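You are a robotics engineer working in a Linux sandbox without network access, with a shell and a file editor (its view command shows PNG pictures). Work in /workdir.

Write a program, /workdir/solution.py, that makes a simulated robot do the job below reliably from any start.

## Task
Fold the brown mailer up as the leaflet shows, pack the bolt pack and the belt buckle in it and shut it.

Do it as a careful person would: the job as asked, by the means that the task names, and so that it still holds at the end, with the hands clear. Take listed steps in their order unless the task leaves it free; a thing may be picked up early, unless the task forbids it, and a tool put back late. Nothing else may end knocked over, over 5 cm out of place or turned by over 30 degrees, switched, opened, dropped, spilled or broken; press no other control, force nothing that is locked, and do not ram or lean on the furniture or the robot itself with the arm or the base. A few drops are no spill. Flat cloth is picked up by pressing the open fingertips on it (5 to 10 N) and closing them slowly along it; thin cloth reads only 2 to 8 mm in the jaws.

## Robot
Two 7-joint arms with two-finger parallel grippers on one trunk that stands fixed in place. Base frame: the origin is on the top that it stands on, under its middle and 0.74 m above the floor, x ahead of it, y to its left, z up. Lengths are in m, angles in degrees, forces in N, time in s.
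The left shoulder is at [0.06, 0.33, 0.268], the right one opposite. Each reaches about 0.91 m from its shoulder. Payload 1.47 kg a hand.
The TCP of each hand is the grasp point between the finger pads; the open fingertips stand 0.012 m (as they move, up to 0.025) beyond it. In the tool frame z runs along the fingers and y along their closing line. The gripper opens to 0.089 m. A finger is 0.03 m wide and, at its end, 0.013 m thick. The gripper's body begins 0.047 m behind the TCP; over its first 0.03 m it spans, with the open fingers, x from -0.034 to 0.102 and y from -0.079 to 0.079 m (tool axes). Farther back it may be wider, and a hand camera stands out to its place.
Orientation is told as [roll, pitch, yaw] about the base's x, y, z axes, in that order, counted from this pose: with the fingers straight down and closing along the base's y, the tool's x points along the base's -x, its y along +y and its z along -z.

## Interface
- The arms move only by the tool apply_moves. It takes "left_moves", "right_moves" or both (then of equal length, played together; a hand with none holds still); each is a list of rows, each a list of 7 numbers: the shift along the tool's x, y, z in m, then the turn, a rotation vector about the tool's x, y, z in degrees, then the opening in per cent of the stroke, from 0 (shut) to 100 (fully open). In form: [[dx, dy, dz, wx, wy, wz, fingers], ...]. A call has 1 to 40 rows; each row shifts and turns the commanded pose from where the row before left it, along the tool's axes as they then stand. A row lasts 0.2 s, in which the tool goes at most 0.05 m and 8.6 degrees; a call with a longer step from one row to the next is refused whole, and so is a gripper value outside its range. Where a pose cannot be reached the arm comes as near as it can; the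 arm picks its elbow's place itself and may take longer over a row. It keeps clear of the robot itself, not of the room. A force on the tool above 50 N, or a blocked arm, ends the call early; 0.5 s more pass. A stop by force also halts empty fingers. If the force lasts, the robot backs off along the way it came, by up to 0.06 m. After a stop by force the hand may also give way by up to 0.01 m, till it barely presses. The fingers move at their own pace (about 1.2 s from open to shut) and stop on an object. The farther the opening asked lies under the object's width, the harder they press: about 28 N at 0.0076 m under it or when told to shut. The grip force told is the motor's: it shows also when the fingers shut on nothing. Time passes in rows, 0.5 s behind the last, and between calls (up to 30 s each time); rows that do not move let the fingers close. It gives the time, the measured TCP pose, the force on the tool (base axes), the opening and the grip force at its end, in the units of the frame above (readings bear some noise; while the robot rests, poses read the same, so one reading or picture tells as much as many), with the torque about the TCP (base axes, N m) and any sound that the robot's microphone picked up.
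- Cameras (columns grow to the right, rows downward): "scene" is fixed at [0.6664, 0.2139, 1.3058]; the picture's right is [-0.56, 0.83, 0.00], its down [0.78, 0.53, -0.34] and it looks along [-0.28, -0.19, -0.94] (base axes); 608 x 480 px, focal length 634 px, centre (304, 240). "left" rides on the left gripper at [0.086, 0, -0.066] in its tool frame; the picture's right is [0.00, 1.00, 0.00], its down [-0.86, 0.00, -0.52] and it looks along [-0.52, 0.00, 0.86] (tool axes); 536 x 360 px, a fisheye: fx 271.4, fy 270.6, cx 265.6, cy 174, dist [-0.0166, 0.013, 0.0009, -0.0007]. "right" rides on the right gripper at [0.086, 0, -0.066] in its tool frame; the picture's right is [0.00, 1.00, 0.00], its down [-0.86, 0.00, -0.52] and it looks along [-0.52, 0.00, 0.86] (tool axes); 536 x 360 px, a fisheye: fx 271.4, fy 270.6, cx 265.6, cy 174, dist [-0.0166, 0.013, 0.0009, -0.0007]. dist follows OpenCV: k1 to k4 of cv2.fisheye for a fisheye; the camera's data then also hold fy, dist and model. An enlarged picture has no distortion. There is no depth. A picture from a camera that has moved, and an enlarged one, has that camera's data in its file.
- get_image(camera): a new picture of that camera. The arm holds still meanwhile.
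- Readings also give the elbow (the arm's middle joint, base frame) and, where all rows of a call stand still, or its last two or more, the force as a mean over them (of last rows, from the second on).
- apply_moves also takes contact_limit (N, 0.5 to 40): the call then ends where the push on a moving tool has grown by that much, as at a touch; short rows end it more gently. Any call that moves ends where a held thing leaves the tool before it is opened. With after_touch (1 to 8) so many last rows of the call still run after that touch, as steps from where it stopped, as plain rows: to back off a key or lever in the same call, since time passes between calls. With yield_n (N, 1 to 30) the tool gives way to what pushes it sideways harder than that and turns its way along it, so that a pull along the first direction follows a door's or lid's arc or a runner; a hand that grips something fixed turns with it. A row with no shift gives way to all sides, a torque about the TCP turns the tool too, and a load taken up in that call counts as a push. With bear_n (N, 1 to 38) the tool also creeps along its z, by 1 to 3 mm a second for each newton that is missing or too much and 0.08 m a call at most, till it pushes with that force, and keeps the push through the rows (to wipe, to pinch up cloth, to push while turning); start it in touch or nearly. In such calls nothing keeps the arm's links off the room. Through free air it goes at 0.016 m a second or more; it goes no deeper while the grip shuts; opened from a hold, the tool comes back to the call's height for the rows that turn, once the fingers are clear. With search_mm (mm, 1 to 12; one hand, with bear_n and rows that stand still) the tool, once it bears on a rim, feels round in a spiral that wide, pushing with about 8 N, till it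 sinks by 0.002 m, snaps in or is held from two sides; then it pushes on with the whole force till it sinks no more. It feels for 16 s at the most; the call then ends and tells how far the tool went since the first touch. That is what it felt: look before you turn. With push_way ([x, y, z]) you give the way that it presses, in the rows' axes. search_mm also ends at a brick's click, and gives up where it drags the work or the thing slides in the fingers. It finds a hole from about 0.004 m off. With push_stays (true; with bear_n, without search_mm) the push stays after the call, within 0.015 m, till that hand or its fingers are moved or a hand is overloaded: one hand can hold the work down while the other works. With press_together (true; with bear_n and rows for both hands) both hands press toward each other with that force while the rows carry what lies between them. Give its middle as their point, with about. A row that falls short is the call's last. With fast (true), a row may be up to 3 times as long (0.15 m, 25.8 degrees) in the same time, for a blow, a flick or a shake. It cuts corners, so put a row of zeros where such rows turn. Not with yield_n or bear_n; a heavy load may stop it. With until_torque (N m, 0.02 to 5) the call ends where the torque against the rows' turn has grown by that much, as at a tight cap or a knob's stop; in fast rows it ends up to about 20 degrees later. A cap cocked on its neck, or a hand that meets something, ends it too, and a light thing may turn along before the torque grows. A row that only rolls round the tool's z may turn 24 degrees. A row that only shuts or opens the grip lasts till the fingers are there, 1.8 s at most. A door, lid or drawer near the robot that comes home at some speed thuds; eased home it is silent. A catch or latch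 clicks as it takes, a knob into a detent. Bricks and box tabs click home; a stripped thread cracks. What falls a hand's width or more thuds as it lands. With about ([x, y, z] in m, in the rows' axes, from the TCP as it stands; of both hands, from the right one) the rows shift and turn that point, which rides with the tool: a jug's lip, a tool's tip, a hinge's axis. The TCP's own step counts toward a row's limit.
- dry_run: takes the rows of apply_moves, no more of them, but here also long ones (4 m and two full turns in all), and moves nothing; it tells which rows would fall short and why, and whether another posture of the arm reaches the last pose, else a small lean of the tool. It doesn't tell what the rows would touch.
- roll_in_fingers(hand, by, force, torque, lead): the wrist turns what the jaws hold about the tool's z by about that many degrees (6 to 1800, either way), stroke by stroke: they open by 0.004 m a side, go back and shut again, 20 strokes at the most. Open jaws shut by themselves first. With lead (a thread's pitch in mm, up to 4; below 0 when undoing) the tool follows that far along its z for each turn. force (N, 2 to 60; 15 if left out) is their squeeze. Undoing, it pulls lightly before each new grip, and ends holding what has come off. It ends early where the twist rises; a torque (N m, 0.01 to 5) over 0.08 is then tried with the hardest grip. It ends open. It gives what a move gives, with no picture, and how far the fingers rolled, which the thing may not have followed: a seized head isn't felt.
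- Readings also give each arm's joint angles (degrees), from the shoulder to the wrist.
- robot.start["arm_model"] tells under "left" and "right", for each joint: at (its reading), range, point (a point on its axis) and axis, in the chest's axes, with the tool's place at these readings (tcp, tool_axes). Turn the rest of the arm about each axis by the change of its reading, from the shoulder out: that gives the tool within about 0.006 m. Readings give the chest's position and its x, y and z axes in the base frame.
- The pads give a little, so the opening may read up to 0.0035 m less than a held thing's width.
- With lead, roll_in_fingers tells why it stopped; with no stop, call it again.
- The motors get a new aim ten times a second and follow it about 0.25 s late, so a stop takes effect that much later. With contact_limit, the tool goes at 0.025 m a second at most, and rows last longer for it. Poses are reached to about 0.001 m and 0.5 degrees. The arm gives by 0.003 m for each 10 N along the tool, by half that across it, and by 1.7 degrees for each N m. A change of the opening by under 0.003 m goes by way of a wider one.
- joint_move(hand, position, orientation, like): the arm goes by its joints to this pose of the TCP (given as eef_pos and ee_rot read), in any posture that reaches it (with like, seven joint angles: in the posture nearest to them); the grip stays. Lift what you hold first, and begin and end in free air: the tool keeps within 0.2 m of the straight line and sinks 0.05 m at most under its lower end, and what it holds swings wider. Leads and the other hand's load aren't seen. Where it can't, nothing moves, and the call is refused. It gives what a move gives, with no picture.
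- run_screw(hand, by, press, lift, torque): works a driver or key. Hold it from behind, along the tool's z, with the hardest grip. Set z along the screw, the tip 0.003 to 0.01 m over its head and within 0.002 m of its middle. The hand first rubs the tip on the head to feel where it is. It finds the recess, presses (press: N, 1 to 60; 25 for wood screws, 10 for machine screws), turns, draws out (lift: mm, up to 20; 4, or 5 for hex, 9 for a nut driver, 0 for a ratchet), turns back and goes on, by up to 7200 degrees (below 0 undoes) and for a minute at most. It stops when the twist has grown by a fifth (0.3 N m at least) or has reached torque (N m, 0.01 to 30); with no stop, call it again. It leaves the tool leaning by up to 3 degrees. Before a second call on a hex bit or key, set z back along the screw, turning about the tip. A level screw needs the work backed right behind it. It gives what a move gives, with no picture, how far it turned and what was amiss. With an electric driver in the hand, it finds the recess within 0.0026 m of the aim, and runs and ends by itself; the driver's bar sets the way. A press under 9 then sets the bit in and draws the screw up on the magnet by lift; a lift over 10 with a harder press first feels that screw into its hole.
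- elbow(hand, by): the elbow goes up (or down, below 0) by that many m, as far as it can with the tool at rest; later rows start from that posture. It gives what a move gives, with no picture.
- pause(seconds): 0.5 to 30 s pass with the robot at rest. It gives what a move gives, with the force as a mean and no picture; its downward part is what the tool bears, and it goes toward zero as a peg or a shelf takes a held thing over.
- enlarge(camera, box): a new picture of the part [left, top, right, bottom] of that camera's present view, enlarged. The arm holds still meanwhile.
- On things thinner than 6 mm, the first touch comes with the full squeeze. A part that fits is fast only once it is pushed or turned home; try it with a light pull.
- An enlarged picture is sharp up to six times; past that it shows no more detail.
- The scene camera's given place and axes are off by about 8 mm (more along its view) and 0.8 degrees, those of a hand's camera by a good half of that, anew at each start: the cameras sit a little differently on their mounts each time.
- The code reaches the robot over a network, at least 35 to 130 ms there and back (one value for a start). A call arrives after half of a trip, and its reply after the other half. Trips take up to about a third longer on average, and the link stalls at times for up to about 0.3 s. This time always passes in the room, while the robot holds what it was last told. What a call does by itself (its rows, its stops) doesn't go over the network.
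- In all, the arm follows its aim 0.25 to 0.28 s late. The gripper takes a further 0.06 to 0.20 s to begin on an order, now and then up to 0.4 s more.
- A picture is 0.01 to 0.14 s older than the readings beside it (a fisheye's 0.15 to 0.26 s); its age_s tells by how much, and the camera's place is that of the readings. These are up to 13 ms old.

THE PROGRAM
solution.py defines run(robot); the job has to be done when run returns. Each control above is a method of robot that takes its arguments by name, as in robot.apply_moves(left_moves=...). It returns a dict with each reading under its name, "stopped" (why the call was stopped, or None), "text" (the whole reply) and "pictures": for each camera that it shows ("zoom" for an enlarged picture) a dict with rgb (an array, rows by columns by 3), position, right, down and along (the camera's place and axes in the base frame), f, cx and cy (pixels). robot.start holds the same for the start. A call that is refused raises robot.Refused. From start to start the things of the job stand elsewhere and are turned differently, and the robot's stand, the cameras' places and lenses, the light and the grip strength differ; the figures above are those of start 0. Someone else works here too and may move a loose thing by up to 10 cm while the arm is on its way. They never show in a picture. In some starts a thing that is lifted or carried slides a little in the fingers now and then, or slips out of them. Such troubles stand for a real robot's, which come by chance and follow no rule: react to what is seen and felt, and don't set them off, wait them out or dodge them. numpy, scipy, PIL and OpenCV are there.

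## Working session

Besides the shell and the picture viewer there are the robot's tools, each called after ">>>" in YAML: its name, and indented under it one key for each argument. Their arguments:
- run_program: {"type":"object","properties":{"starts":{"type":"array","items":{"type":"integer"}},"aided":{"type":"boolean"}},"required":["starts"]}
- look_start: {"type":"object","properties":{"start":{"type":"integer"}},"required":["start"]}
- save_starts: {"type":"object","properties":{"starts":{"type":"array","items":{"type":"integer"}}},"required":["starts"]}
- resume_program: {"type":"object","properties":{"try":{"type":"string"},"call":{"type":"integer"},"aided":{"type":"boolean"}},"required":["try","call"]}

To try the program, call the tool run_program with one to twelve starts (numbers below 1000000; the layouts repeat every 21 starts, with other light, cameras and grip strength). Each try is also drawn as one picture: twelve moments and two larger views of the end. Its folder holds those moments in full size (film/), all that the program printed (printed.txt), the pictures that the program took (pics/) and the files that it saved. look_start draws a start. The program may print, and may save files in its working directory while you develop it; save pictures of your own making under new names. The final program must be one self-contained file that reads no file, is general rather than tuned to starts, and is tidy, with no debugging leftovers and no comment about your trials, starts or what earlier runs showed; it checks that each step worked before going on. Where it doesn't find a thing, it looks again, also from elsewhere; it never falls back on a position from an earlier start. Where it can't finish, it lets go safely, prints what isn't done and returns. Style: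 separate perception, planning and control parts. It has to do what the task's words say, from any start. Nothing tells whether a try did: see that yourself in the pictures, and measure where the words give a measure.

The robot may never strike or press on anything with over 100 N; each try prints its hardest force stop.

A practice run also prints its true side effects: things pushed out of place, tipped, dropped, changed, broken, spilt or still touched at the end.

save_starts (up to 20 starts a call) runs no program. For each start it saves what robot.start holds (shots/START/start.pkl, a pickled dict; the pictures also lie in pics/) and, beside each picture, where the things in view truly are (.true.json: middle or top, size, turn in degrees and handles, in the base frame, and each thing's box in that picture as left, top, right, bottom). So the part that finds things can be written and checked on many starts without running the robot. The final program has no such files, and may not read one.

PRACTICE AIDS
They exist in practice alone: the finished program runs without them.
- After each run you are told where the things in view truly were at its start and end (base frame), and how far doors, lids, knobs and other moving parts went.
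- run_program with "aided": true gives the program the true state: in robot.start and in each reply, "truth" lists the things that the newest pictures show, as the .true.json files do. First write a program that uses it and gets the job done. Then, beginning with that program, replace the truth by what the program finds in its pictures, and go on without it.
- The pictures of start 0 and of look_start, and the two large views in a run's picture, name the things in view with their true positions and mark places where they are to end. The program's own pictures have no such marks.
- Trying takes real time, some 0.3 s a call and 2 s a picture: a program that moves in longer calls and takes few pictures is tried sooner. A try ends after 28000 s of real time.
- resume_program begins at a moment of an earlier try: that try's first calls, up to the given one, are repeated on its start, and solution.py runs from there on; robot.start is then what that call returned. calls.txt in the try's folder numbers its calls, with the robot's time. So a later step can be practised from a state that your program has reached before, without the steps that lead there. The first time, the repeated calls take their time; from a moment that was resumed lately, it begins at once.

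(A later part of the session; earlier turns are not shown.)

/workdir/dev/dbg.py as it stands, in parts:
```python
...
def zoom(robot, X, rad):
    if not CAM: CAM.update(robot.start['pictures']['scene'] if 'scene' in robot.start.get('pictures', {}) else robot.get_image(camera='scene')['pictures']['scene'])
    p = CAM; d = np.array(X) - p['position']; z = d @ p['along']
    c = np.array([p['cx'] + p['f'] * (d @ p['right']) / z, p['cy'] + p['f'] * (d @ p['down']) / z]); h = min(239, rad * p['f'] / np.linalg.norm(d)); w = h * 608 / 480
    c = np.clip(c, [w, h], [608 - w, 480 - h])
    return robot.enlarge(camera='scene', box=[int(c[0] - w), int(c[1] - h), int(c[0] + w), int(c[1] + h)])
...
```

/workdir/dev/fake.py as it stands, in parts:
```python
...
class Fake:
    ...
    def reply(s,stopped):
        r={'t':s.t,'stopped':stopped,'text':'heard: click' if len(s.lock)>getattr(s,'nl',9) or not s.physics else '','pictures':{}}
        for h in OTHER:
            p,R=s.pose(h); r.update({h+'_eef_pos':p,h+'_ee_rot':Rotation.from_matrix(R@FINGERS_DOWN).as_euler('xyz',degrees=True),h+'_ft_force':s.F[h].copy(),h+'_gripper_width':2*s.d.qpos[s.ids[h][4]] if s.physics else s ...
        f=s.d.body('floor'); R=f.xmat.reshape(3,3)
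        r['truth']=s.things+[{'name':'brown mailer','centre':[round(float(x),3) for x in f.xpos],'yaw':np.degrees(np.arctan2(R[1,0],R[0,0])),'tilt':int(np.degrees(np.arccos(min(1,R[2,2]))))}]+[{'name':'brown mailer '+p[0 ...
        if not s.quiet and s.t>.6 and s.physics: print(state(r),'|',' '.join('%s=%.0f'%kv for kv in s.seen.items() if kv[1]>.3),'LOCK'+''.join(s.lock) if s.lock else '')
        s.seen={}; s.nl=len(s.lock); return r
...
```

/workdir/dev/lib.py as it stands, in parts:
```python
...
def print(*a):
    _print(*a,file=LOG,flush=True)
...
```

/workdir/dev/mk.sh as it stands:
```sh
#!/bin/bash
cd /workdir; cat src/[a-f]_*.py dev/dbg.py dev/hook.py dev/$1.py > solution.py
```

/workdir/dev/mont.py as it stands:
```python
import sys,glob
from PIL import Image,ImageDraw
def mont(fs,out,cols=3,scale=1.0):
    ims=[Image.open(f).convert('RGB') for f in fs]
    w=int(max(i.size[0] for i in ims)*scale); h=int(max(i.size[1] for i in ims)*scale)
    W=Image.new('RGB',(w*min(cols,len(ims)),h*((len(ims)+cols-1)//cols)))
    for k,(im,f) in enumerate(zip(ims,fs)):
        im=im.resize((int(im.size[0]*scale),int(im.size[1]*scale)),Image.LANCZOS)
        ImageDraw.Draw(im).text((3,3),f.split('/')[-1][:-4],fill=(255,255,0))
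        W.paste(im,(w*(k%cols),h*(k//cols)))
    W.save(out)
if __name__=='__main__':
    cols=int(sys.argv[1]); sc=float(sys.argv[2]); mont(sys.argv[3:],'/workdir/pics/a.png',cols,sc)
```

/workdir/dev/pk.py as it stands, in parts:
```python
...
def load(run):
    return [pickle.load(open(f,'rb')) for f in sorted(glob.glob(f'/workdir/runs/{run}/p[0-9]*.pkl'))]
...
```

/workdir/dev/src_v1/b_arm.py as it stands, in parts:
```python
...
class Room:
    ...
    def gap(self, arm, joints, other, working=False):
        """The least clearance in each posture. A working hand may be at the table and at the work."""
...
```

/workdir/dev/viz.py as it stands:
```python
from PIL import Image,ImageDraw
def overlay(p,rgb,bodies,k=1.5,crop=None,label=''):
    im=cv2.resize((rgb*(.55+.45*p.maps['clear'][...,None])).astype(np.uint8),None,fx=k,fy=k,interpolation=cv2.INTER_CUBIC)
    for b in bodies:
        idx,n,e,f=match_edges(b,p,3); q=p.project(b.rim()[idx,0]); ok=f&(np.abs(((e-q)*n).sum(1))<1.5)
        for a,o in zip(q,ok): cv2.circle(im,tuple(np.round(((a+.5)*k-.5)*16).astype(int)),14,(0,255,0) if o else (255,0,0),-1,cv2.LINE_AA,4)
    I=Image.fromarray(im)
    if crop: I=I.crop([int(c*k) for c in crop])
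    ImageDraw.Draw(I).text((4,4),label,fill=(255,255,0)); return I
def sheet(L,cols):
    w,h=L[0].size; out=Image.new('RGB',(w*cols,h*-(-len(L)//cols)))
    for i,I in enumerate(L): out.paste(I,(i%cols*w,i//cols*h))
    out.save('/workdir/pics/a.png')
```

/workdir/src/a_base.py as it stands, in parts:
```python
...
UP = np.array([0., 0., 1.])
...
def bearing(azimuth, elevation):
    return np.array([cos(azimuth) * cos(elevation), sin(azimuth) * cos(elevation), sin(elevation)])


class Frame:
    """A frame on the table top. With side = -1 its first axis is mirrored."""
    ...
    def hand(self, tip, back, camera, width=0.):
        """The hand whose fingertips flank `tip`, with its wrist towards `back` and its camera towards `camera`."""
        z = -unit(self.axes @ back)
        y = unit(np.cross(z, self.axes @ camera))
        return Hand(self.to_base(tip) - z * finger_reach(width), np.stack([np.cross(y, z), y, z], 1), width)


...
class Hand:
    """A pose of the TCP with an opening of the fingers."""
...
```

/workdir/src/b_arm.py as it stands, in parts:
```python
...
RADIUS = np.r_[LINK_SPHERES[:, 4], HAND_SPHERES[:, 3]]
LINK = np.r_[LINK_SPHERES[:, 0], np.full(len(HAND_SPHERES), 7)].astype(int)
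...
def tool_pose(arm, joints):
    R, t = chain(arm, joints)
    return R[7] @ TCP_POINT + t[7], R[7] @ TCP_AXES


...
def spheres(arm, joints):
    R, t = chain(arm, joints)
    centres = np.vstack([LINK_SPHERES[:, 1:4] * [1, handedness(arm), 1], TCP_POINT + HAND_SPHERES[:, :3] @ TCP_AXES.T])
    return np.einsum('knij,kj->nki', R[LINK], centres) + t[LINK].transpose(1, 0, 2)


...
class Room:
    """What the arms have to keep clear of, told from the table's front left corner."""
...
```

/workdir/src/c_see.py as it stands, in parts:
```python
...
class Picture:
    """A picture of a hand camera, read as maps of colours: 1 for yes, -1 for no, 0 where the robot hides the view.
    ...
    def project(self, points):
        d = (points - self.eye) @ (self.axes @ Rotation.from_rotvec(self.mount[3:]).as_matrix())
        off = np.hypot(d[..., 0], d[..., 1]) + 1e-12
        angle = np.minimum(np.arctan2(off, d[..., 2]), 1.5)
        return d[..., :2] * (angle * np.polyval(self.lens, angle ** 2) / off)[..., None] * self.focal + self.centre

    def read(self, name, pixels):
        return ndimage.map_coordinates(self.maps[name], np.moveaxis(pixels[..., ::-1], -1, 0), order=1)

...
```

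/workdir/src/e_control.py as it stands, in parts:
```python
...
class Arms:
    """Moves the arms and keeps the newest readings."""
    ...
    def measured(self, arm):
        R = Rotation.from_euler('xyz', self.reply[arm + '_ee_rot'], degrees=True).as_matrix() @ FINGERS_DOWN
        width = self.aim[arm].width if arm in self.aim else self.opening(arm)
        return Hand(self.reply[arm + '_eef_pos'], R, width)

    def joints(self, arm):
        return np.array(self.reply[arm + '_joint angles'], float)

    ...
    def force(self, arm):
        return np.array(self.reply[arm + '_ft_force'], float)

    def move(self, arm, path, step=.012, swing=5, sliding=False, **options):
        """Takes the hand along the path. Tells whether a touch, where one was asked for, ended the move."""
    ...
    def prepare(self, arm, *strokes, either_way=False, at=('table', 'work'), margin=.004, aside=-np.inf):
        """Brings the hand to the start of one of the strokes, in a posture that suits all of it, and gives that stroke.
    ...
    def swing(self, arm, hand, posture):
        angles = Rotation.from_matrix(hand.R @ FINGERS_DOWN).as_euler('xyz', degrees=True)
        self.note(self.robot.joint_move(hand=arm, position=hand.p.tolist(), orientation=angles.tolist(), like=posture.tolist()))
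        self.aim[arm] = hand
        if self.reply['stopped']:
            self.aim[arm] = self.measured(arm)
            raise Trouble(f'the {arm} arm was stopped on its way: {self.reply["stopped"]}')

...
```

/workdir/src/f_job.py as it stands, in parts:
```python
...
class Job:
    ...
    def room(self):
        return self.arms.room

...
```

```bash
cd /workdir; ls runs | tail -12; ls runs/040_start3 runs/040_start0; grep -n "STEP\|SEEN\|TROUBLE" runs/040_start0/log.txt | cut -c1-200
```

```text
037_start14
038_start14
039_start1
039_start12
039_start13
039_start35
039_start5
039_start8
040_start0
040_start14
040_start3
040_start9
runs/040_start0:
calls.txt
film
film.png
log.txt
p01.pkl
p02.pkl
p03.pkl
p04.pkl
p05.pkl
p06.pkl
p07.pkl
p08.pkl
p09.pkl
p10.pkl
p11.pkl
p12.pkl
p13.pkl
p14.pkl
p15.pkl
p16.pkl
p17.pkl
p18.pkl
p19.pkl
p20.pkl
p21.pkl
p22.pkl
p23.pkl
p24.pkl
p25.pkl
p26.pkl
p27.pkl
p28.pkl
p29.pkl
p30.pkl
pics
printed.txt
s00_0.pkl
s01_69.pkl
s02_158.pkl
s03_218.pkl
s04_278.pkl
s05_319.pkl
s06_355.pkl
s07_425.pkl
s08_462.pkl
s09_492.pkl
s10_540.pkl
solution.py

runs/040_start3:
calls.txt
film
film.png
log.txt
p01.pkl
p02.pkl
p03.pkl
p04.pkl
p05.pkl
p06.pkl
p07.pkl
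p08.pkl
p09.pkl
p10.pkl
p11.pkl
pics
printed.txt
s00_0.pkl
s00_51.pkl
s00_88.pkl
solution.py
1:STEP 0 looking round t0 
8: SEEN p05 [ 0.2468  0.0138 83.199 ] err [-1.2 -0.2  0.2]  
15: SEEN p09 [ 0.2478  0.0136 83.2348] err [-0.2 -0.4  0.2]  
19: SEEN p10 bolt pack [  0.2819  -0.2825 220.4797] 0.0 err [-0.1  0.5 -0.5] 
22: SEEN p11 belt buckle [ 0.2511  0.3285 24.7537] 0.0 err [3.1 3.5 1.8] 
24:STEP 1 folding the front wall t70 room 0.368 0.490
28: SEEN p12 [ 0.2469  0.0135 83.1944] err [-1.1 -0.5  0.2] fw=-3/0 
38: SEEN p13 [ 0.2852  0.0227 72.599 ] err [ 0.2 -0.3 -0.4] fw=-6/0 
49: SEEN p14 [ 0.2914  0.0272 69.6151] err [-0.6 -0.8 -0.4] fw=-4/0 
60: SEEN p15 [ 0.2952  0.0301 67.1759] err [-0.8  0.1  0.2] fw=-2/0 
71: SEEN p16 [ 0.2963  0.0361 64.91  ] err [-0.7  0.1 -0.1] fw=-2/0 
82: SEEN p17 [ 0.2923  0.0373 65.272 ] err [-0.7  0.3  0.3] fw=65/65 
83:STEP 2 folding the back wall t159 
93: SEEN p18 [  0.2902  -0.0487 -60.0152] err [ 0.2  0.3 -0. ] fw=90/90 
106: SEEN p19 [  0.2886  -0.0502 -59.7437] err [-1.4 -0.2  0.3] fw=92/90 bw=74/78 l=-30/-36 lbe=0/-12 
107:STEP 3 folding the first ears t219 
121: SEEN p20 [  0.2908  -0.0483 -60.4899] err [-0.2  0.7 -0.5] fw=90/90 bw=82/81 l=-35/-34 rfe=88/95 rbe=89/87 lbe=0/-12 
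122:STEP 4 locking the first side wall t278 
139: SEEN p21 [  0.2907  -0.0476 -60.8955] err [-0.3  1.4 -0.9] fw=91/90 bw=80/83 l=-32/? rfe=90/90 rbe=90/? row=90/90 rwt=90/80 riw=90/99 lbe=0/-12 
140:STEP 5 turning the mailer round t320 
146: SEEN p22 [  0.2872  -0.0505 -60.64  ] err [-0.8  0.5 -0.6] fw=91/90 bw=80/83 l=-33/-37 rfe=90/90 rbe=90/90 row=90/90 rwt=90/80 riw=90/99 lbe=0/-12 
156: SEEN p23 [  0.2758  -0.064  147.3538] err [-1.2 -0.   0.4] fw=90/90 bw=84/83 l=-38/-38 rfe=90/90 rbe=90/? row=90/? rwt=90/79 riw=90/? lbe=0/-12 
157:STEP 6 folding the second ears t356 
167: SEEN p24 [  0.2745  -0.0659 147.4912] err [-2.5 -1.9  0.5] fw=88/89 bw=83/83 l=-37/-38 rfe=90/90 rbe=90/90 row=90/90 rwt=90/79 riw=90/100 lbe=0/-12 
180: SEEN p25 [  0.2764  -0.0627 146.8428] err [-0.6  1.3 -0.2] fw=90/89 bw=82/83 l=-40/-38 rfe=90/90 rbe=90/90 row=90/90 rwt=90/79 riw=90/100 lfe=88/90 lbe=88/89 
181:STEP 7 locking the second side wall t425 
197: SEEN p26 [  0.2748  -0.0642 148.2658] err [-2.2 -0.2  1.3] fw=90/90 bw=82/84 l=-34/? rfe=90/90 rbe=90/90 row=90/90 rwt=90/79 riw=90/100 lfe=90/90 lbe=90/90 low=90/90 lwt=90/88 liw=90/91 
198:STEP 8 folding the tuck flap t462 
209: SEEN p27 [  0.2756  -0.0637 148.0265] err [-1.4  0.3  1. ] fw=90/90 bw=86/84 l=-42/? tf=62/? rfe=90/90 rbe=90/90 row=90/90 rwt=90/79 riw=90/100 lfe=90/90 lbe=90/90 low=90/90 lwt=90/88 liw=90/91 
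210:STEP 9 folding the first wing t493 
227: SEEN p28 [  0.2756  -0.0625 147.3585] err [-1.4  0.5  0.4] fw=90/90 bw=84/84 l=-38/? tf=60/? rfe=90/90 rbe=90/90 row=90/90 rwt=90/79 riw=90/100 lfe=90/90 lbe=90/90 low=90/90 lwt=90/88 liw=90/91 l
228:STEP 10 turning the mailer back t540 
234: SEEN p29 [  0.278   -0.061  147.5145] err [-1.   1.   0.5] fw=91/90 bw=84/84 l=-38/-40 tf=60/62 rfe=90/90 rbe=90/? row=90/? rwt=90/79 riw=90/? lfe=90/90 lbe=90/90 low=90/90 lwt=90/88 liw=90/91 ll
244: SEEN p30 [  0.2907  -0.0493 -60.2691] err [-0.3  1.7 -0.3] fw=91/90 bw=85/84 l=-39/-40 tf=60/62 rfe=90/90 rbe=90/90 row=90/90 rwt=90/79 riw=90/100 lfe=90/? lbe=90/? low=90/? lwt=90/87 liw=90/? ll
```

```bash
cd /workdir; cat runs/040_start3/log.txt | cut -c1-220 | head -60; cat runs/040_start3/calls.txt | cut -c1-200 | head -40
```

```text
STEP 0 looking round t0 
  t6 r prepare pictures<survey [ 36 -52  11 145  31  69 128]
  t9 r prepare pictures<calibrate [ 50 -38   0 139   0  79  50]
  t13 r prepare pictures<calibrate [ 28 -31  28 130  14  78 150]
  t14 r prepare pictures<calibrate the right arm finds no way to its work
  t17 r prepare pictures<calibrate [ 35  -3  31 108   2  74  95]
  t22 r prepare pictures<calibrate [ 49 -19  15 124   5  74 -38]
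   fit p05 mailer 0.79 [ 1.9  2.4  0.1  1.2 -5.6  1.4]
 SEEN p05 [  0.1652  -0.1013 119.0228] err [-1.8 -0.3  0. ]  
  t33 r prepare park<survey [ 10 -17 -12 128  -4  68  -1]
  t39 l prepare pictures<calibrate [ -8 -53  38 137  30  90  17]
  t43 l prepare pictures<calibrate [ -4 -46  48 128  32  87 131]
  t46 l prepare pictures<calibrate [-23 -10  85 106  10  75  59]
   STOP stopped (left hand): the arm was blocked (upper arm on something outside); the commanded pose is now the measured one
  t52 l prepare pictures<calibrate the left arm was stopped on its way: stopped (left hand): the arm was blocked (upper arm on something outside); the commanded pose is now the measured one
 SEEN p08 [  0.1652  -0.1013 119.0228] err [-1.8 -0.3  0. ]  the left arm was stopped on its way: stopped (left hand): the arm was blocked (upper arm on something outside); the commanded pose is now the measured one
TROUBLE Trouble('the left arm was stopped on its way: stopped (left hand): the arm was blocked (upper arm on something outside); the commanded pose is now the measured one')
STEP 0 looking round t52 
  t52 r prepare pictures<survey the right arm finds no way to its work
  t61 r prepare pictures<survey the right arm finds no way to its work
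  t67 r prepare pictures<survey [  78  -50  -74  152   23   56 -108]
  t68 r prepare pictures<calibrate the right arm finds no way to its work
  t68 r prepare pictures<calibrate the right arm finds no way to its work
  t74 r prepare pictures<calibrate [ 64 -21 -24 126   0  84  42]
  t75 r prepare pictures<calibrate the right arm finds no way to its work
  t75 r prepare pictures<calibrate the right arm finds no way to its work
  t75 r prepare pictures<calibrate the right arm finds no way to its work
  t75 r prepare pictures<calibrate the right arm finds no way to its work
  t75 r prepare pictures<calibrate the right arm finds no way to its work
  t75 r prepare pictures<calibrate the right arm finds no way to its work
  t75 r prepare pictures<calibrate the right arm finds no way to its work
  t75 r prepare pictures<calibrate the right arm finds no way to its work
  t75 r prepare pictures<calibrate the right arm finds no way to its work
  t75 r prepare pictures<calibrate the right arm finds no way to its work
  t75 r prepare pictures<calibrate the right arm finds no way to its work
  t75 r prepare pictures<calibrate the right arm finds no way to its work
  t75 r prepare pictures<calibrate the right arm finds no way to its work
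  t75 r prepare pictures<calibrate the right arm finds no way to its work
  t77 r prepare pictures<calibrate [ 63 -15 -27 121   4  86  37]
  t78 r prepare pictures<calibrate the right arm finds no way to its work
  t78 r prepare pictures<calibrate the right arm finds no way to its work
  t78 r prepare pictures<calibrate the right arm finds no way to its work
  t78 r prepare pictures<calibrate the right arm finds no way to its work
  t78 r prepare pictures<calibrate the right arm finds no way to its work
  t78 r prepare pictures<calibrate the right arm finds no way to its work
  t89 r prepare pictures<calibrate the right arm finds no way to its work
  t89 r prepare pictures<calibrate the right arm finds no way to its work
  t89 r prepare pictures<calibrate the right arm finds no way to its work
  t89 r prepare pictures<calibrate the right arm finds no way to its work
  t89 r prepare pictures<calibrate the right arm finds no way to its work
  t89 r prepare pictures<calibrate the right arm finds no way to its work
  t89 r prepare pictures<calibrate the right arm finds no way to its work
  t89 r prepare pictures<calibrate the right arm finds no way to its work
 SEEN p11 [  0.1652  -0.1013 119.0228] err [-1.8 -0.3  0. ]  the flat blank is not found
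TROUBLE Trouble('the flat blank is not found')
STEP 0 looking round t89 
  t89 r prepare pictures<survey the right arm finds no way to its work
   STOP stopped (left hand): the arm was blocked (upper arm on something outside); the commanded pose is now the measured one
  t95 r prepare pictures<survey the right arm was stopped on its way: stopped (left hand): the arm was blocked (upper arm on something outside); the commanded pose is now the measured one
TROUBLE Trouble('the right arm was stopped on its way: stopped (left hand): the arm was blocked (upper arm on something outside); the commanded pose is now the measured one')
1 2.8 s joint_move
2 4.2 s joint_move
3 5.5 s joint_move
4 6.6 s pause
5 6.7 s get_image
6 9.2 s joint_move
7 10.3 s pause
8 10.4 s get_image
9 13.3 s joint_move
10 14.4 s pause
11 14.4 s get_image
12 17.1 s joint_move
13 18.1 s pause
14 18.2 s get_image
15 21.8 s joint_move
16 22.8 s pause
17 22.9 s get_image
18 31.5 s joint_move
19 32.7 s joint_move
20 35.5 s joint_move
21 37.3 s joint_move
22 38.6 s joint_move
23 39.7 s pause
24 39.8 s get_image
25 42.9 s joint_move
26 44.0 s pause
27 44.1 s get_image
28 46.4 s joint_move
29 47.5 s pause
30 47.6 s get_image
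31 49.9 s joint_move
32 51.9 s joint_move
33 56.6 s joint_move
34 60.9 s joint_move
35 64.3 s joint_move
36 66.7 s joint_move
37 67.8 s pause
38 67.8 s get_image
39 72.9 s joint_move
40 74.2 s joint_move
```

```bash
cd /workdir; export OMP_NUM_THREADS=1 OPENBLAS_NUM_THREADS=1; cat > dev/t32.py <<'E'
exec(open('/workdir/dev/pk.py').read())
def boxlines(lo,hi):
    lo=np.maximum(lo,(-.5,-1,-.3)); hi=np.minimum(hi,(1,1.2,1.0)); L=[]
    for a in range(3):
        b,c=[k for k in range(3) if k!=a]
        for vb in (lo[b],hi[b]):
            for vc in (lo[c],hi[c]):
                P=np.zeros((120,3)); P[:,a]=np.linspace(lo[a],hi[a],120); P[:,b]=vb; P[:,c]=vc; L.append(P)
    return L
def draw(d,room,k=1.8):
    p=Picture.__new__(Picture); data=d['data']
    p.place,p.mount=np.array(data['position'],float),np.zeros(6); p.axes=np.array([data['right'],data['down'],data['along']]).T
    p.focal,p.centre=np.array([data['f'],data['fy']]),np.array([data['cx'],data['cy']]); p.lens=[*data['dist'][::-1],1]
    im=cv2.resize(data['rgb'],None,fx=k,fy=k,interpolation=cv2.INTER_CUBIC)
    for box,col in zip(room.fixed[:4],((255,0,0),(255,128,0),(0,255,0),(0,255,255))):
        for P in boxlines(*map(np.array,box)):
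            ok=((P-p.eye)@p.axes[:,2])>.03; q=p.project(P[ok])
            for a in q: cv2.circle(im,tuple(np.round((a+.5)*k-.5).astype(int)),1,col,-1)
    return Image.fromarray(im)
if __name__=='__main__':
    D=load('040_start3'); room=Room(.32,.39)
    sheet([draw(D[i],room) for i in (0,8)],1)
E
python3 dev/t32.py
```

```text
(no output)
```

View /workdir/pics/a.png

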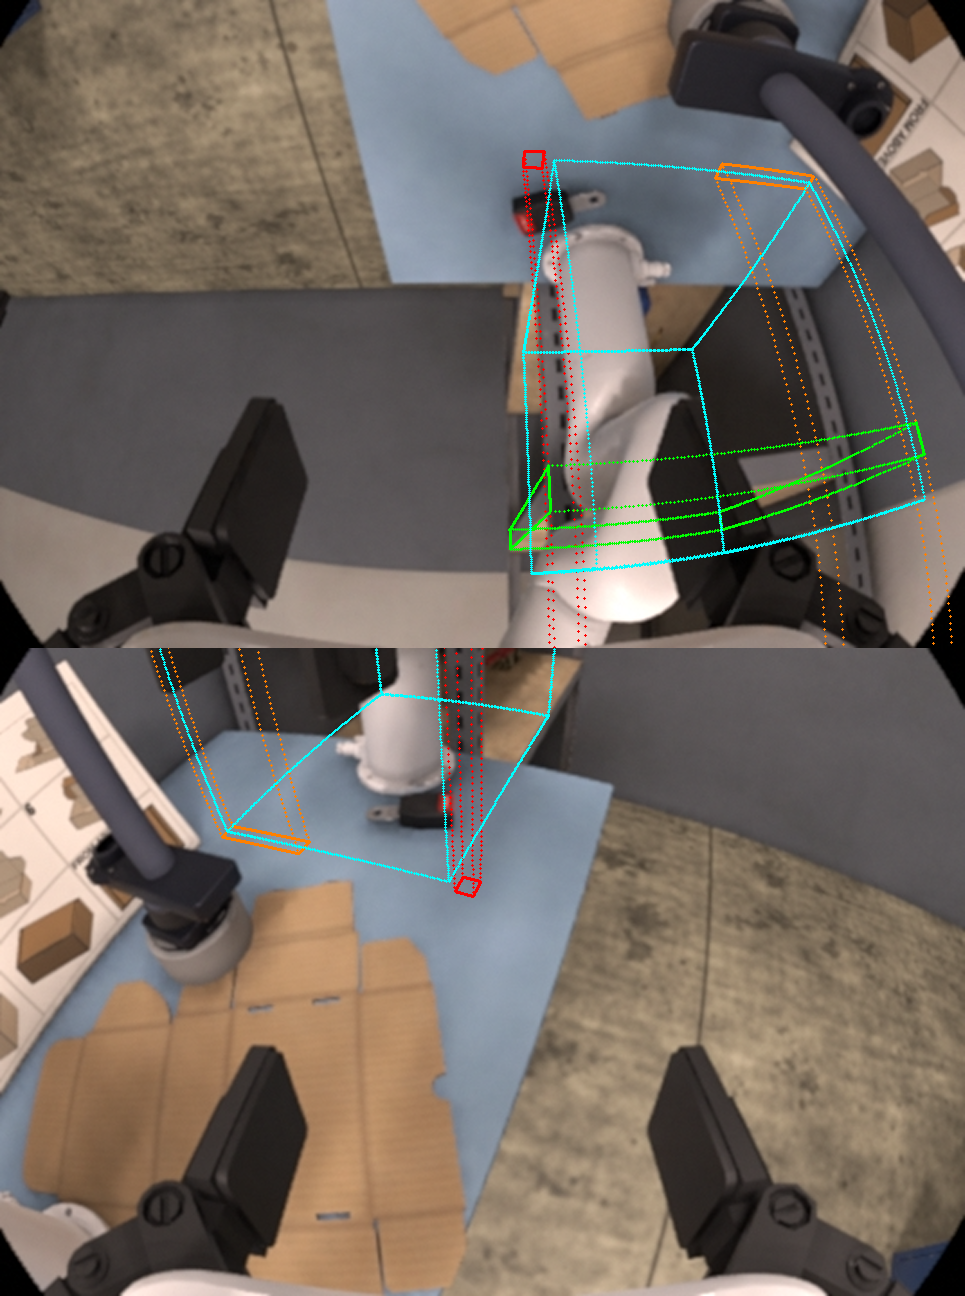

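```bash
cd /workdir; ls runs/040_start3/film runs/040_start3/pics | head -40; cat > dev/t33.py <<'E'
exec(open('/workdir/dev/pk.py').read())
q=np.array([-19.1,60.2,120.6,118.6,-48.5,99.4,9.9]); C=spheres('left',q)[0]
for i,(c,r,l) in enumerate(zip(C,RADIUS,LINK)):
    if i<24: print(i,l,c.round(3),r)
D=load('040_start3'); print(D[8]['reading']['left_joint angles'],D[8]['reading']['left_elbow'],D[8]['reading']['left_eef_pos'],D[8]['reading']['left_ft_force'])
print([ (t['name'],t.get('centre') or t.get('top')) for d in D for t in d['truth'] if 'mailer' not in t['name'] and 'bolt' not in t['name'] and 'buckle' not in t['name']][:20])
E
python3 dev/t33.py
```

```text
runs/040_start3/film:
00_0s.png
01_6s.png
02_22s.png
03_32s.png
04_37s.png
05_43s.png
06_57s.png
07_64s.png
08_73s.png
09_78s.png
10_92s.png
11_95s.png

runs/040_start3/pics:
000_left.json
000_left.png
000_right.json
000_right.png
000_scene.json
000_scene.png
006_right.json
006_right.png
009_right.json
009_right.png
013_right.json
013_right.png
022_right.json
022_right.png
026_right.json
026_right.png
035_left.json
035_left.png
039_left.json
039_left.png
042_left.json
042_left.png
055_right.json
055_right.png
060_right.json
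0 0 [0.06  0.33  0.048] 0.052
1 0 [0.06  0.33  0.118] 0.048
2 1 [0.06  0.33  0.198] 0.047
3 1 [0.06  0.33  0.268] 0.047
4 1 [0.07  0.302 0.268] 0.047
5 2 [0.086 0.254 0.268] 0.047
6 2 [0.137 0.267 0.298] 0.042
7 2 [0.175 0.29  0.323] 0.047
8 2 [0.185 0.341 0.338] 0.045
9 2 [0.199 0.378 0.352] 0.045
10 3 [0.232 0.39  0.372] 0.042
11 3 [0.267 0.382 0.41 ] 0.043
12 3 [0.291 0.373 0.452] 0.045
13 3 [0.314 0.359 0.422] 0.045
14 4 [0.351 0.337 0.373] 0.048
15 4 [0.368 0.295 0.399] 0.048
16 4 [0.374 0.255 0.436] 0.048
17 4 [0.333 0.247 0.488] 0.042
18 4 [0.308 0.217 0.509] 0.04
19 4 [0.293 0.18  0.515] 0.04
20 5 [0.296 0.158 0.518] 0.04
21 5 [0.314 0.108 0.524] 0.032
22 5 [0.308 0.057 0.531] 0.03
23 5 [0.28  0.02  0.538] 0.04
[-19.1, 60.2, 120.6, 118.6, -48.5, 99.4, 9.9] [0.3002, 0.3647, 0.4393] [0.2095, -0.0309, 0.2906] [0.1, 0.0, 0.0]
[('memory key', [0.23, -0.569, 0.014]), ('memory key', [0.23, -0.569, 0.014])]
```

```bash
cd /workdir; python3 dev/mont.py 2 1.3 runs/040_start3/film/06_57s.png runs/040_start3/pics/000_scene.png runs/040_start3/pics/055_right.png runs/040_start3/pics/042_left.png
```

```text
(no output)
```

View /workdir/pics/a.png

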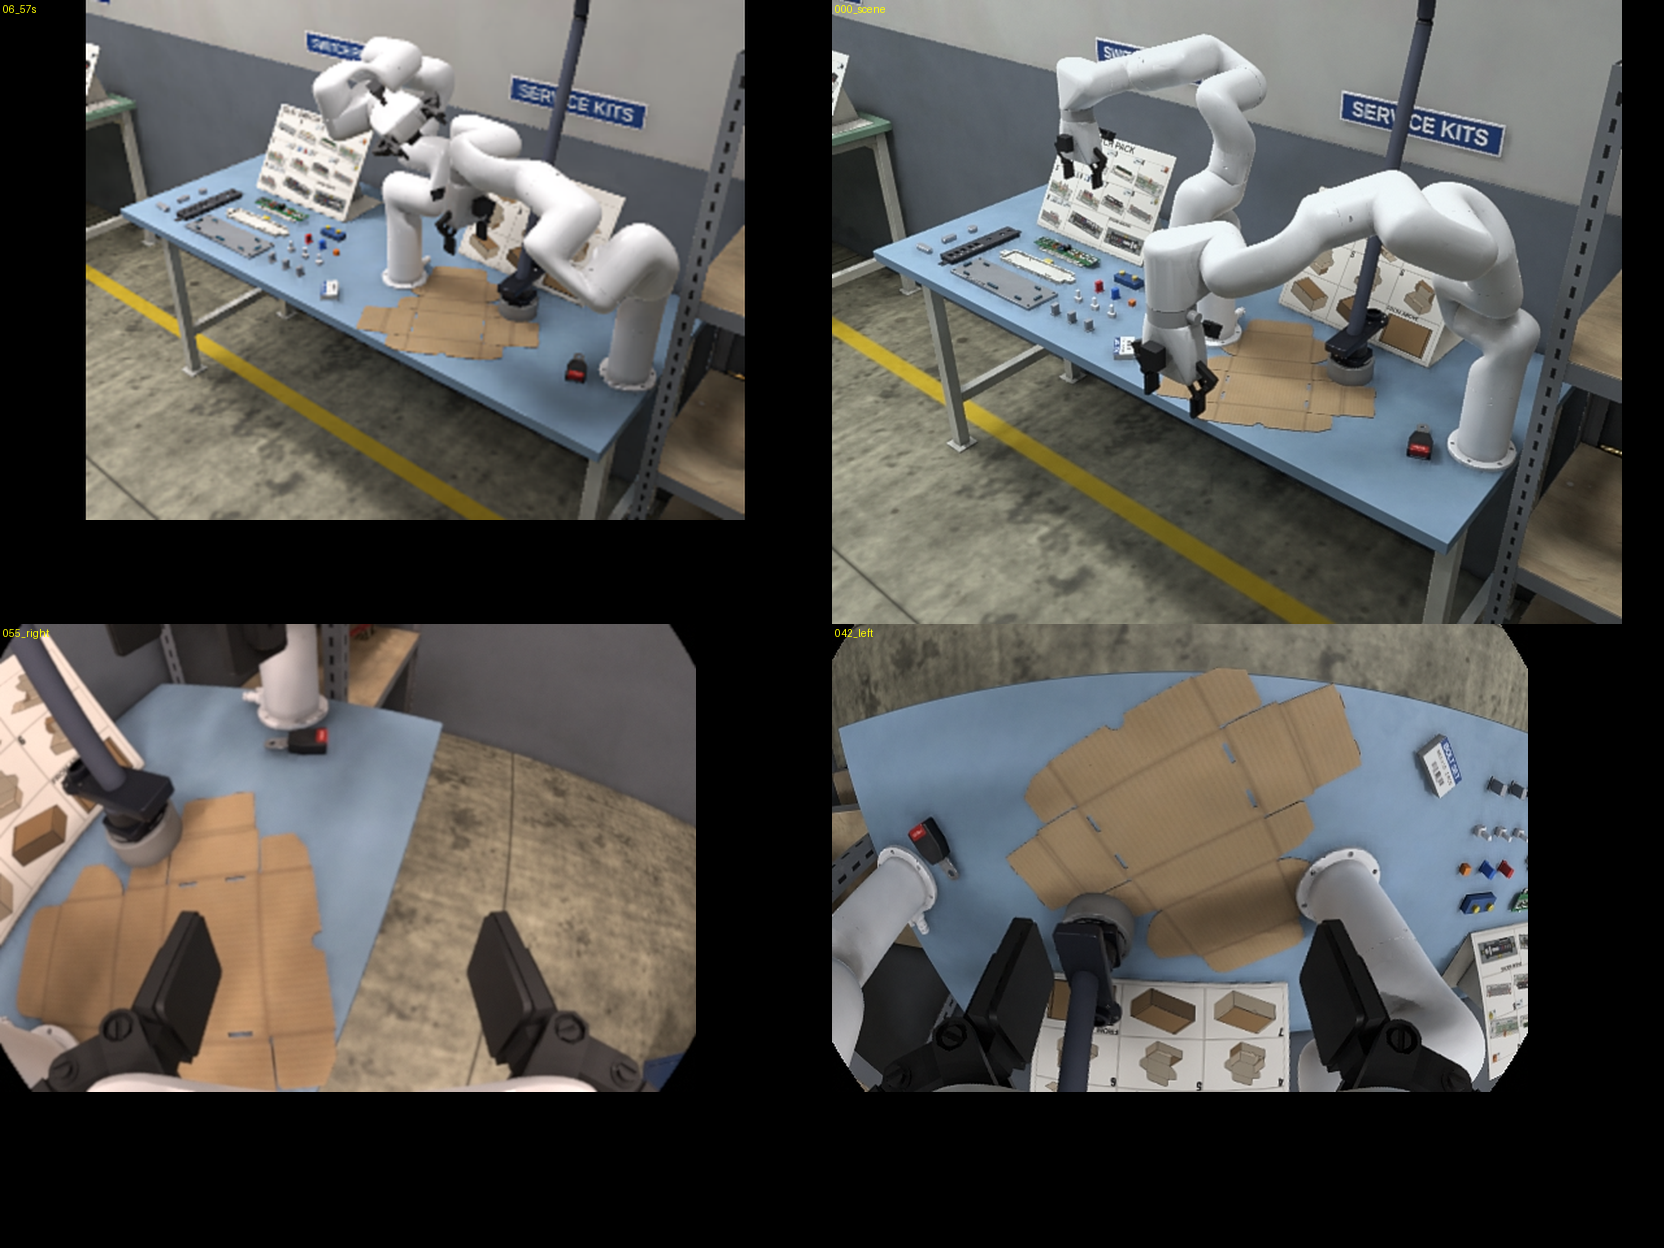

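```bash
cd /workdir; cat > dev/e14.py <<'E'
def run(robot):
    A = Arms(robot, Room(.32, .39))
    q0 = A.joints('left'); q1 = np.array([-18.6,63.8,122.7,118.6,-50.6,102.4,12.2]); print(q0)
    for f in (.3, .5, .6, .7, .8, .9, 1.):
        q = q0 + (q1 - q0) * f; p, R = tool_pose('left', q)
        try: A.swing('left', Hand(p[0], R[0], .088), q)
        except Trouble as e:
            print(A.reply['text'][:600]); break
        finally: print(f, q.round(1), A.joints('left'), np.round(A.measured('left').p - p[0], 4), A.room.gap('left', A.joints('left'), A.joints('right')))
    zoom(robot, (.18, .38, .33), .2)
E
dev/mk.sh e14
```

```text
(no output)
```

>>> resume_program:
  try: "040_start3"
  call: 31
  aided: true

```text
start 3: the program ran to its end; ended at 56 s after 9 calls; force stops 0; side effects: none; picture: runs/041_start3/film.png
truly, at the start (base frame, m): brown mailer middle [0.167, -0.101, 0.002], turned 119.0 degrees; bolt pack middle [0.244, -0.44, 0.009], turned -138.0 degrees; brown mailer inside top [0.163, -0.103, 0.003], turned 119.0 degrees; belt buckle middle [0.114, 0.23, 0.011], turned 22.0 degrees; push rivet middle [0.01, -0.677, 0.017], turned -90.0 degrees; heater key middle [0.085, -0.685, 0.014], turned 78.0 degrees; push rivet middle [0.01, -0.633, 0.017], turned -90.0 degrees; switch slider middle [0.155, -0.685, 0.017], turned 90.0 degrees; fan key middle [0.085, -0.627, 0.014], turned 74.0 degrees; rivet block middle [0.01, -0.655, 0.009], turned 90.0 degrees; switch slider middle [0.155, -0.627, 0.017], turned 96.0 degrees; memory key middle [0.23, -0.685, 0.014], turned 90.0 degrees; relay middle [0.085, -0.57, 0.008], turned 90.0 degrees; circuit board middle [0.0, -0.9, 0.021], turned 90.0 degrees; switch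 slider middle [0.155, -0.569, 0.017], turned 102.0 degrees; memory key middle [0.23, -0.627, 0.014], turned 86.0 degrees
truly, at the end (base frame, m): brown mailer middle [0.167, -0.101, 0.002], turned 119.0 degrees; bolt pack middle [0.244, -0.44, 0.009], turned -138.0 degrees; brown mailer inside top [0.163, -0.103, 0.003], turned 119.0 degrees; belt buckle middle [0.114, 0.23, 0.011], turned 22.0 degrees; brown mailer front wall middle [0.244, -0.058, 0.002], turned to 0.0 degrees (shut 90.0, open 0.0); brown mailer right front ear middle [0.187, 0.041, 0.002], turned to -0.0 degrees (shut 90.0, open 0.0); brown mailer right outer wall middle [0.106, 0.008, 0.002], turned to -0.0 degrees (shut 90.0, open 0.0); brown mailer right wall top middle [0.089, 0.039, 0.002], turned to 0.0 degrees (shut 90.0, open 0.0); brown mailer left front ear middle [0.299, -0.159, 0.002], turned to -0.0 degrees (shut 90.0, open 0.0); brown mailer back wall middle [0.09, -0.144, 0.002], turned to -0.0 degrees (shut 90.0, open 0.0); brown mailer left inner wall middle [0.261, -0.271, 0.002], turned to 0.0 degrees (shut 90.0, open 0.0); brown mailer right inner wall middle [0.072, 0.068, 0.002], turned to 0.0 degrees (shut 90.0, open 0.0); brown mailer right back ear middle [0.035, -0.043, 0.002], turned to 0.0 degrees (shut 90.0, open 0.0); brown mailer left outer wall middle [0.228, -0.21, 0.002], turned to -0.0 degrees (shut 90.0, open 0.0); brown mailer left wall top middle [0.245, -0.241, 0.002], turned to 0.0 degrees (shut 90.0, open 0.0); brown mailer left back ear middle [0.147, -0.244, 0.002], turned to 0.0 degrees (shut 90.0, open 0.0)
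truly, parts that move: brown mailer left inner wall turns from 90 (shut) to 0 (open) degrees: 0 at the start, 0 to 0 on the way, 0 at the end; brown mailer left wall top turns from 90 (shut) to 0 (open) degrees: 0 at the start, 0 to 0 on the way, 0 at the end; brown mailer left front ear turns from 90 (shut) to 0 (open) degrees: -0 at the start, -0 to -0 on the way, -0 at the end; brown mailer left outer wall turns from 90 (shut) to 0 (open) degrees: -0 at the start, -0 to -0 on the way, -0 at the end; brown mailer left back ear turns from 90 (shut) to 0 (open) degrees: 0 at the start, 0 to 0 on the way, 0 at the end; brown mailer front wall turns from 90 (shut) to 0 (open) degrees: 0 at the start, 0 to 0 on the way, 0 at the end; brown mailer left lid wing turns from 90 (shut) to 0 (open) degrees: 0 at the start, 0 to 0 on the way, 0 at the end; brown mailer back wall turns from 90 (shut) to 0 (open) degrees: -0 at the start, -0 to -0 on the way, -0 at the end
[ 15.3  41.   81.5 109.1 -41.2  92.1  -3.2]
0.3 [  5.1  47.8  93.9 112.  -44.   95.2   1.4] [  4.8  45.   92.6 112.2 -42.   93.2  -0.4] [-0.0001 -0.0005  0.0003] [0.0525]
0.5 [ -1.7  52.4 102.1 113.8 -45.9  97.2   4.5] [ -2.8  49.  101.1 114.4 -43.6  94.8   2.5] [-0.0001  0.0006 -0.0005] [0.0554]
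0.6 [ -5.   54.7 106.2 114.8 -46.8  98.3   6. ] [ -6.   52.2 105.5 115.1 -45.2  96.4   4.9] [ 0.0003 -0.0003 -0.0003] [0.0538]
0.7 [ -8.4  57.  110.3 115.8 -47.8  99.3   7.6] [-10.1  54.  109.7 116.3 -45.7  96.8   5.6] [ 0.0002 -0.     -0.0001] [0.0489]
0.8 [-11.8  59.2 114.5 116.7 -48.7 100.3   9.1] [-13.5  56.8 114.  117.2 -47.   98.2   7.4] [0.0002 0.0002 0.0004] [0.0462]
0.9 [-15.2  61.5 118.6 117.6 -49.7 101.4  10.7] [-17.2  58.5 118.  118.1 -47.6  98.9   8.7] [-0.0004  0.0001  0.0002] [0.0418]
t: 55.7
left_eef_pos: [0.2095, -0.0297, 0.2909]
left_ee_rot: [0.4, -1.1, 78.7]
left_ft_force: [-0.3, 0.7, -0.6]
left_wrist_torque: [-0.03, 0.03, -0.01]
left_gripper_width: 0.0888
left_grasp_force: 0.0
left_joint angles: [-19.1, 60.3, 120.7, 118.6, -48.4, 99.7, 9.9]
left_elbow: [0.3022, 0.3664, 0.4383]
right_eef_pos: [0.4499, -0.3591, 0.2627]
right_ee_rot: [0.2, 0.0, -179.9]
right_ft_force: [0.3, -1.3, 0.7]
right_wrist_torque: [-0.05, -0.01, 0.03]
right_gripper_width: 0.0887
right_grasp_force: 0.1
right_joint angles: [9.3, -16.7, -12.1, 128.0, -4.0, 68.5, -0.9]
right_elbow: [0.0273, -0.35, 0.56
1.0 [-18.6  63.8 122.7 118.6 -50.6 102.4  12.2] [-19.1  60.3 120.7 118.6 -48.4  99.7   9.9] [-0.0058 -0.0049 -0.0063] [0.0406]
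```

```bash
cd /workdir; ls runs/041_start3/pics; python3 dev/mont.py 1 1.6 runs/041_start3/pics/*zoom*.png
```

```text
048_scene.json
048_scene.png
049_zoom.json
049_zoom.png
```

View /workdir/pics/a.png

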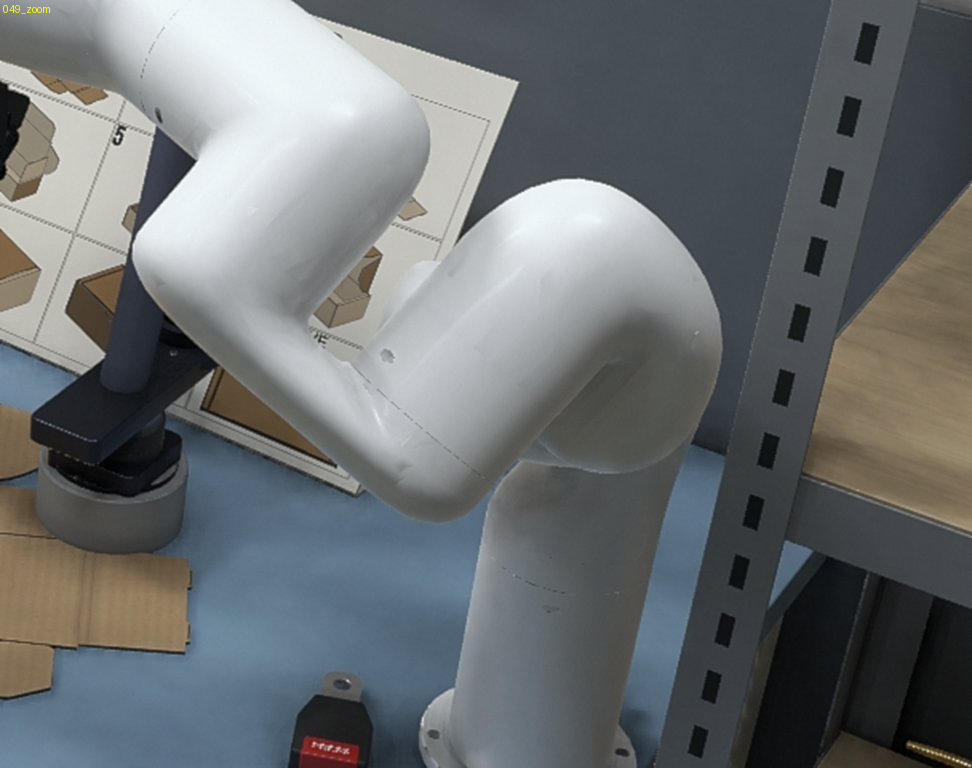

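```bash
cd /workdir; cat > dev/t34.py <<'E'
exec(open('/workdir/dev/pk.py').read()); exec(open('/workdir/dev/t32.py').read().split('if __name__')[0])
def pin(f):
    c=json.load(open(f[:-4]+'.json')); A=np.array([c['right'],c['down'],c['along']]).T; e=np.array(c['position'])
    def proj(P): d=(P-e)@A; return d[...,:2]/d[...,2:]*c['f']+[c['cx'],c['cy']], c['f']/d[...,2]
    return proj,c
if __name__=='__main__':
    L=[]
    for f,k in (('/workdir/runs/041_start3/pics/049_zoom.png',1.5),('/workdir/runs/041_start3/pics/048_scene.png',1.5)):
        proj,c=pin(f); print(c['position']); im=cv2.resize(np.array(Image.open(f).convert('RGB')),None,fx=k,fy=k,interpolation=cv2.INTER_CUBIC)
        q=np.array([-19.1,60.3,120.7,118.6,-48.4,99.7,9.9]); C=spheres('left',q)[0]; P,s=proj(C)
        for p,r in zip(P[:20],(s*RADIUS)[:20]): cv2.circle(im,tuple((p*k).astype(int)),int(r*k),(0,160,0),1)
        for box,col in ((Room(.32,.39).fixed[0],(255,0,0)),(Room(.37,.39).fixed[0],(255,255,0)),(((-.3,-1,-.001),(.32,.39,0)),(0,0,255))):
            for Q in boxlines(*map(np.array,box)):
                for a in proj(Q)[0]: cv2.circle(im,tuple((a*k).astype(int)),1,col,-1)
        L.append(Image.fromarray(im))
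    sheet(L,2)
E
python3 dev/t34.py
```

```text
[1.346, 0.7414, 1.0473]
[1.346, 0.7414, 1.0473]
```

View /workdir/pics/a.png

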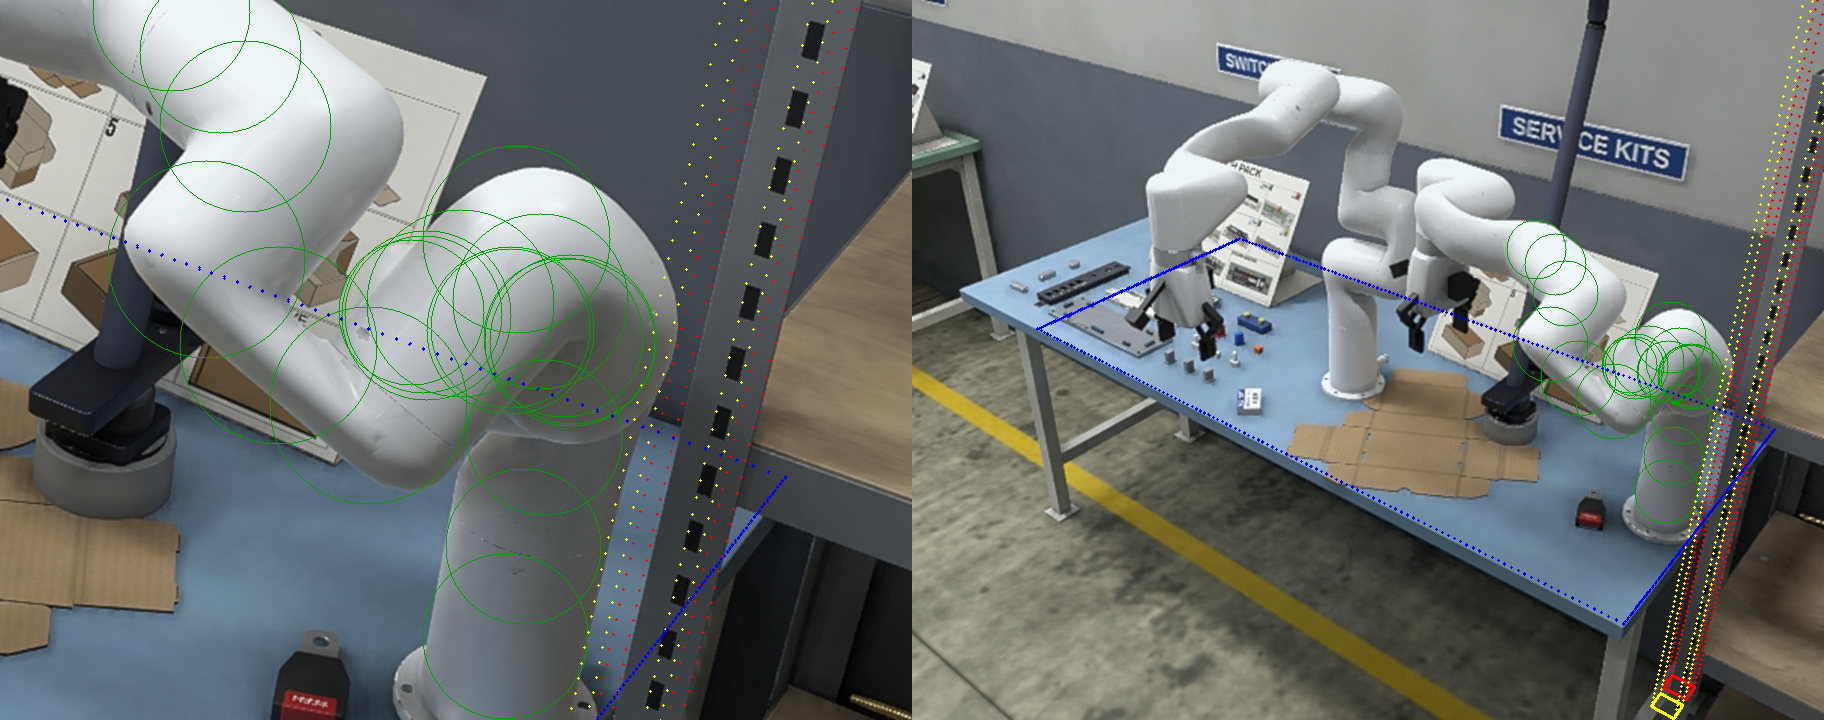

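```bash
cd /workdir; cat > dev/e15.py <<'E'
def run(robot):
    A = Arms(robot, Room(.32, .39)); F = Frame(0, 0, 0)
    A.prepare('left', *[dict(a=[F.hand((.45, y, .8), bearing(180, e), UP, .08)]) for y in (.1, .2) for e in (0, -30)], either_way=True, at=(), margin=.02)
    print(A.joints('left'))
    H = lambda p, az=-75: F.hand(p, bearing(az, 0), U, 0.)
    def probe(a, b):
        A.move('right', [H(a)], step=.03)
        t = A.move('right', [H(b)], step=.006, contact_limit=3.)
        m = A.measured('right'); print(a, b, t, (m.p + .0245 * m.R[:, 2]).round(3), A.force('right'))
        A.move('right', [H(a)], step=.03)
    A.prepare('right', dict(a=[H((.3, .3, .37)), H((.25, .36, .37)), H((.25, .45, .37))]), at=())
    try:
        for x, z in ((.25, .37), (.2, .37), (.16, .37), (.2, .27), (.16, .27)):
            probe((x + .03, .34, z), (x, .47, z))
    except Trouble as e: print(e)
E
dev/mk.sh e15
```

```text
(no output)
```

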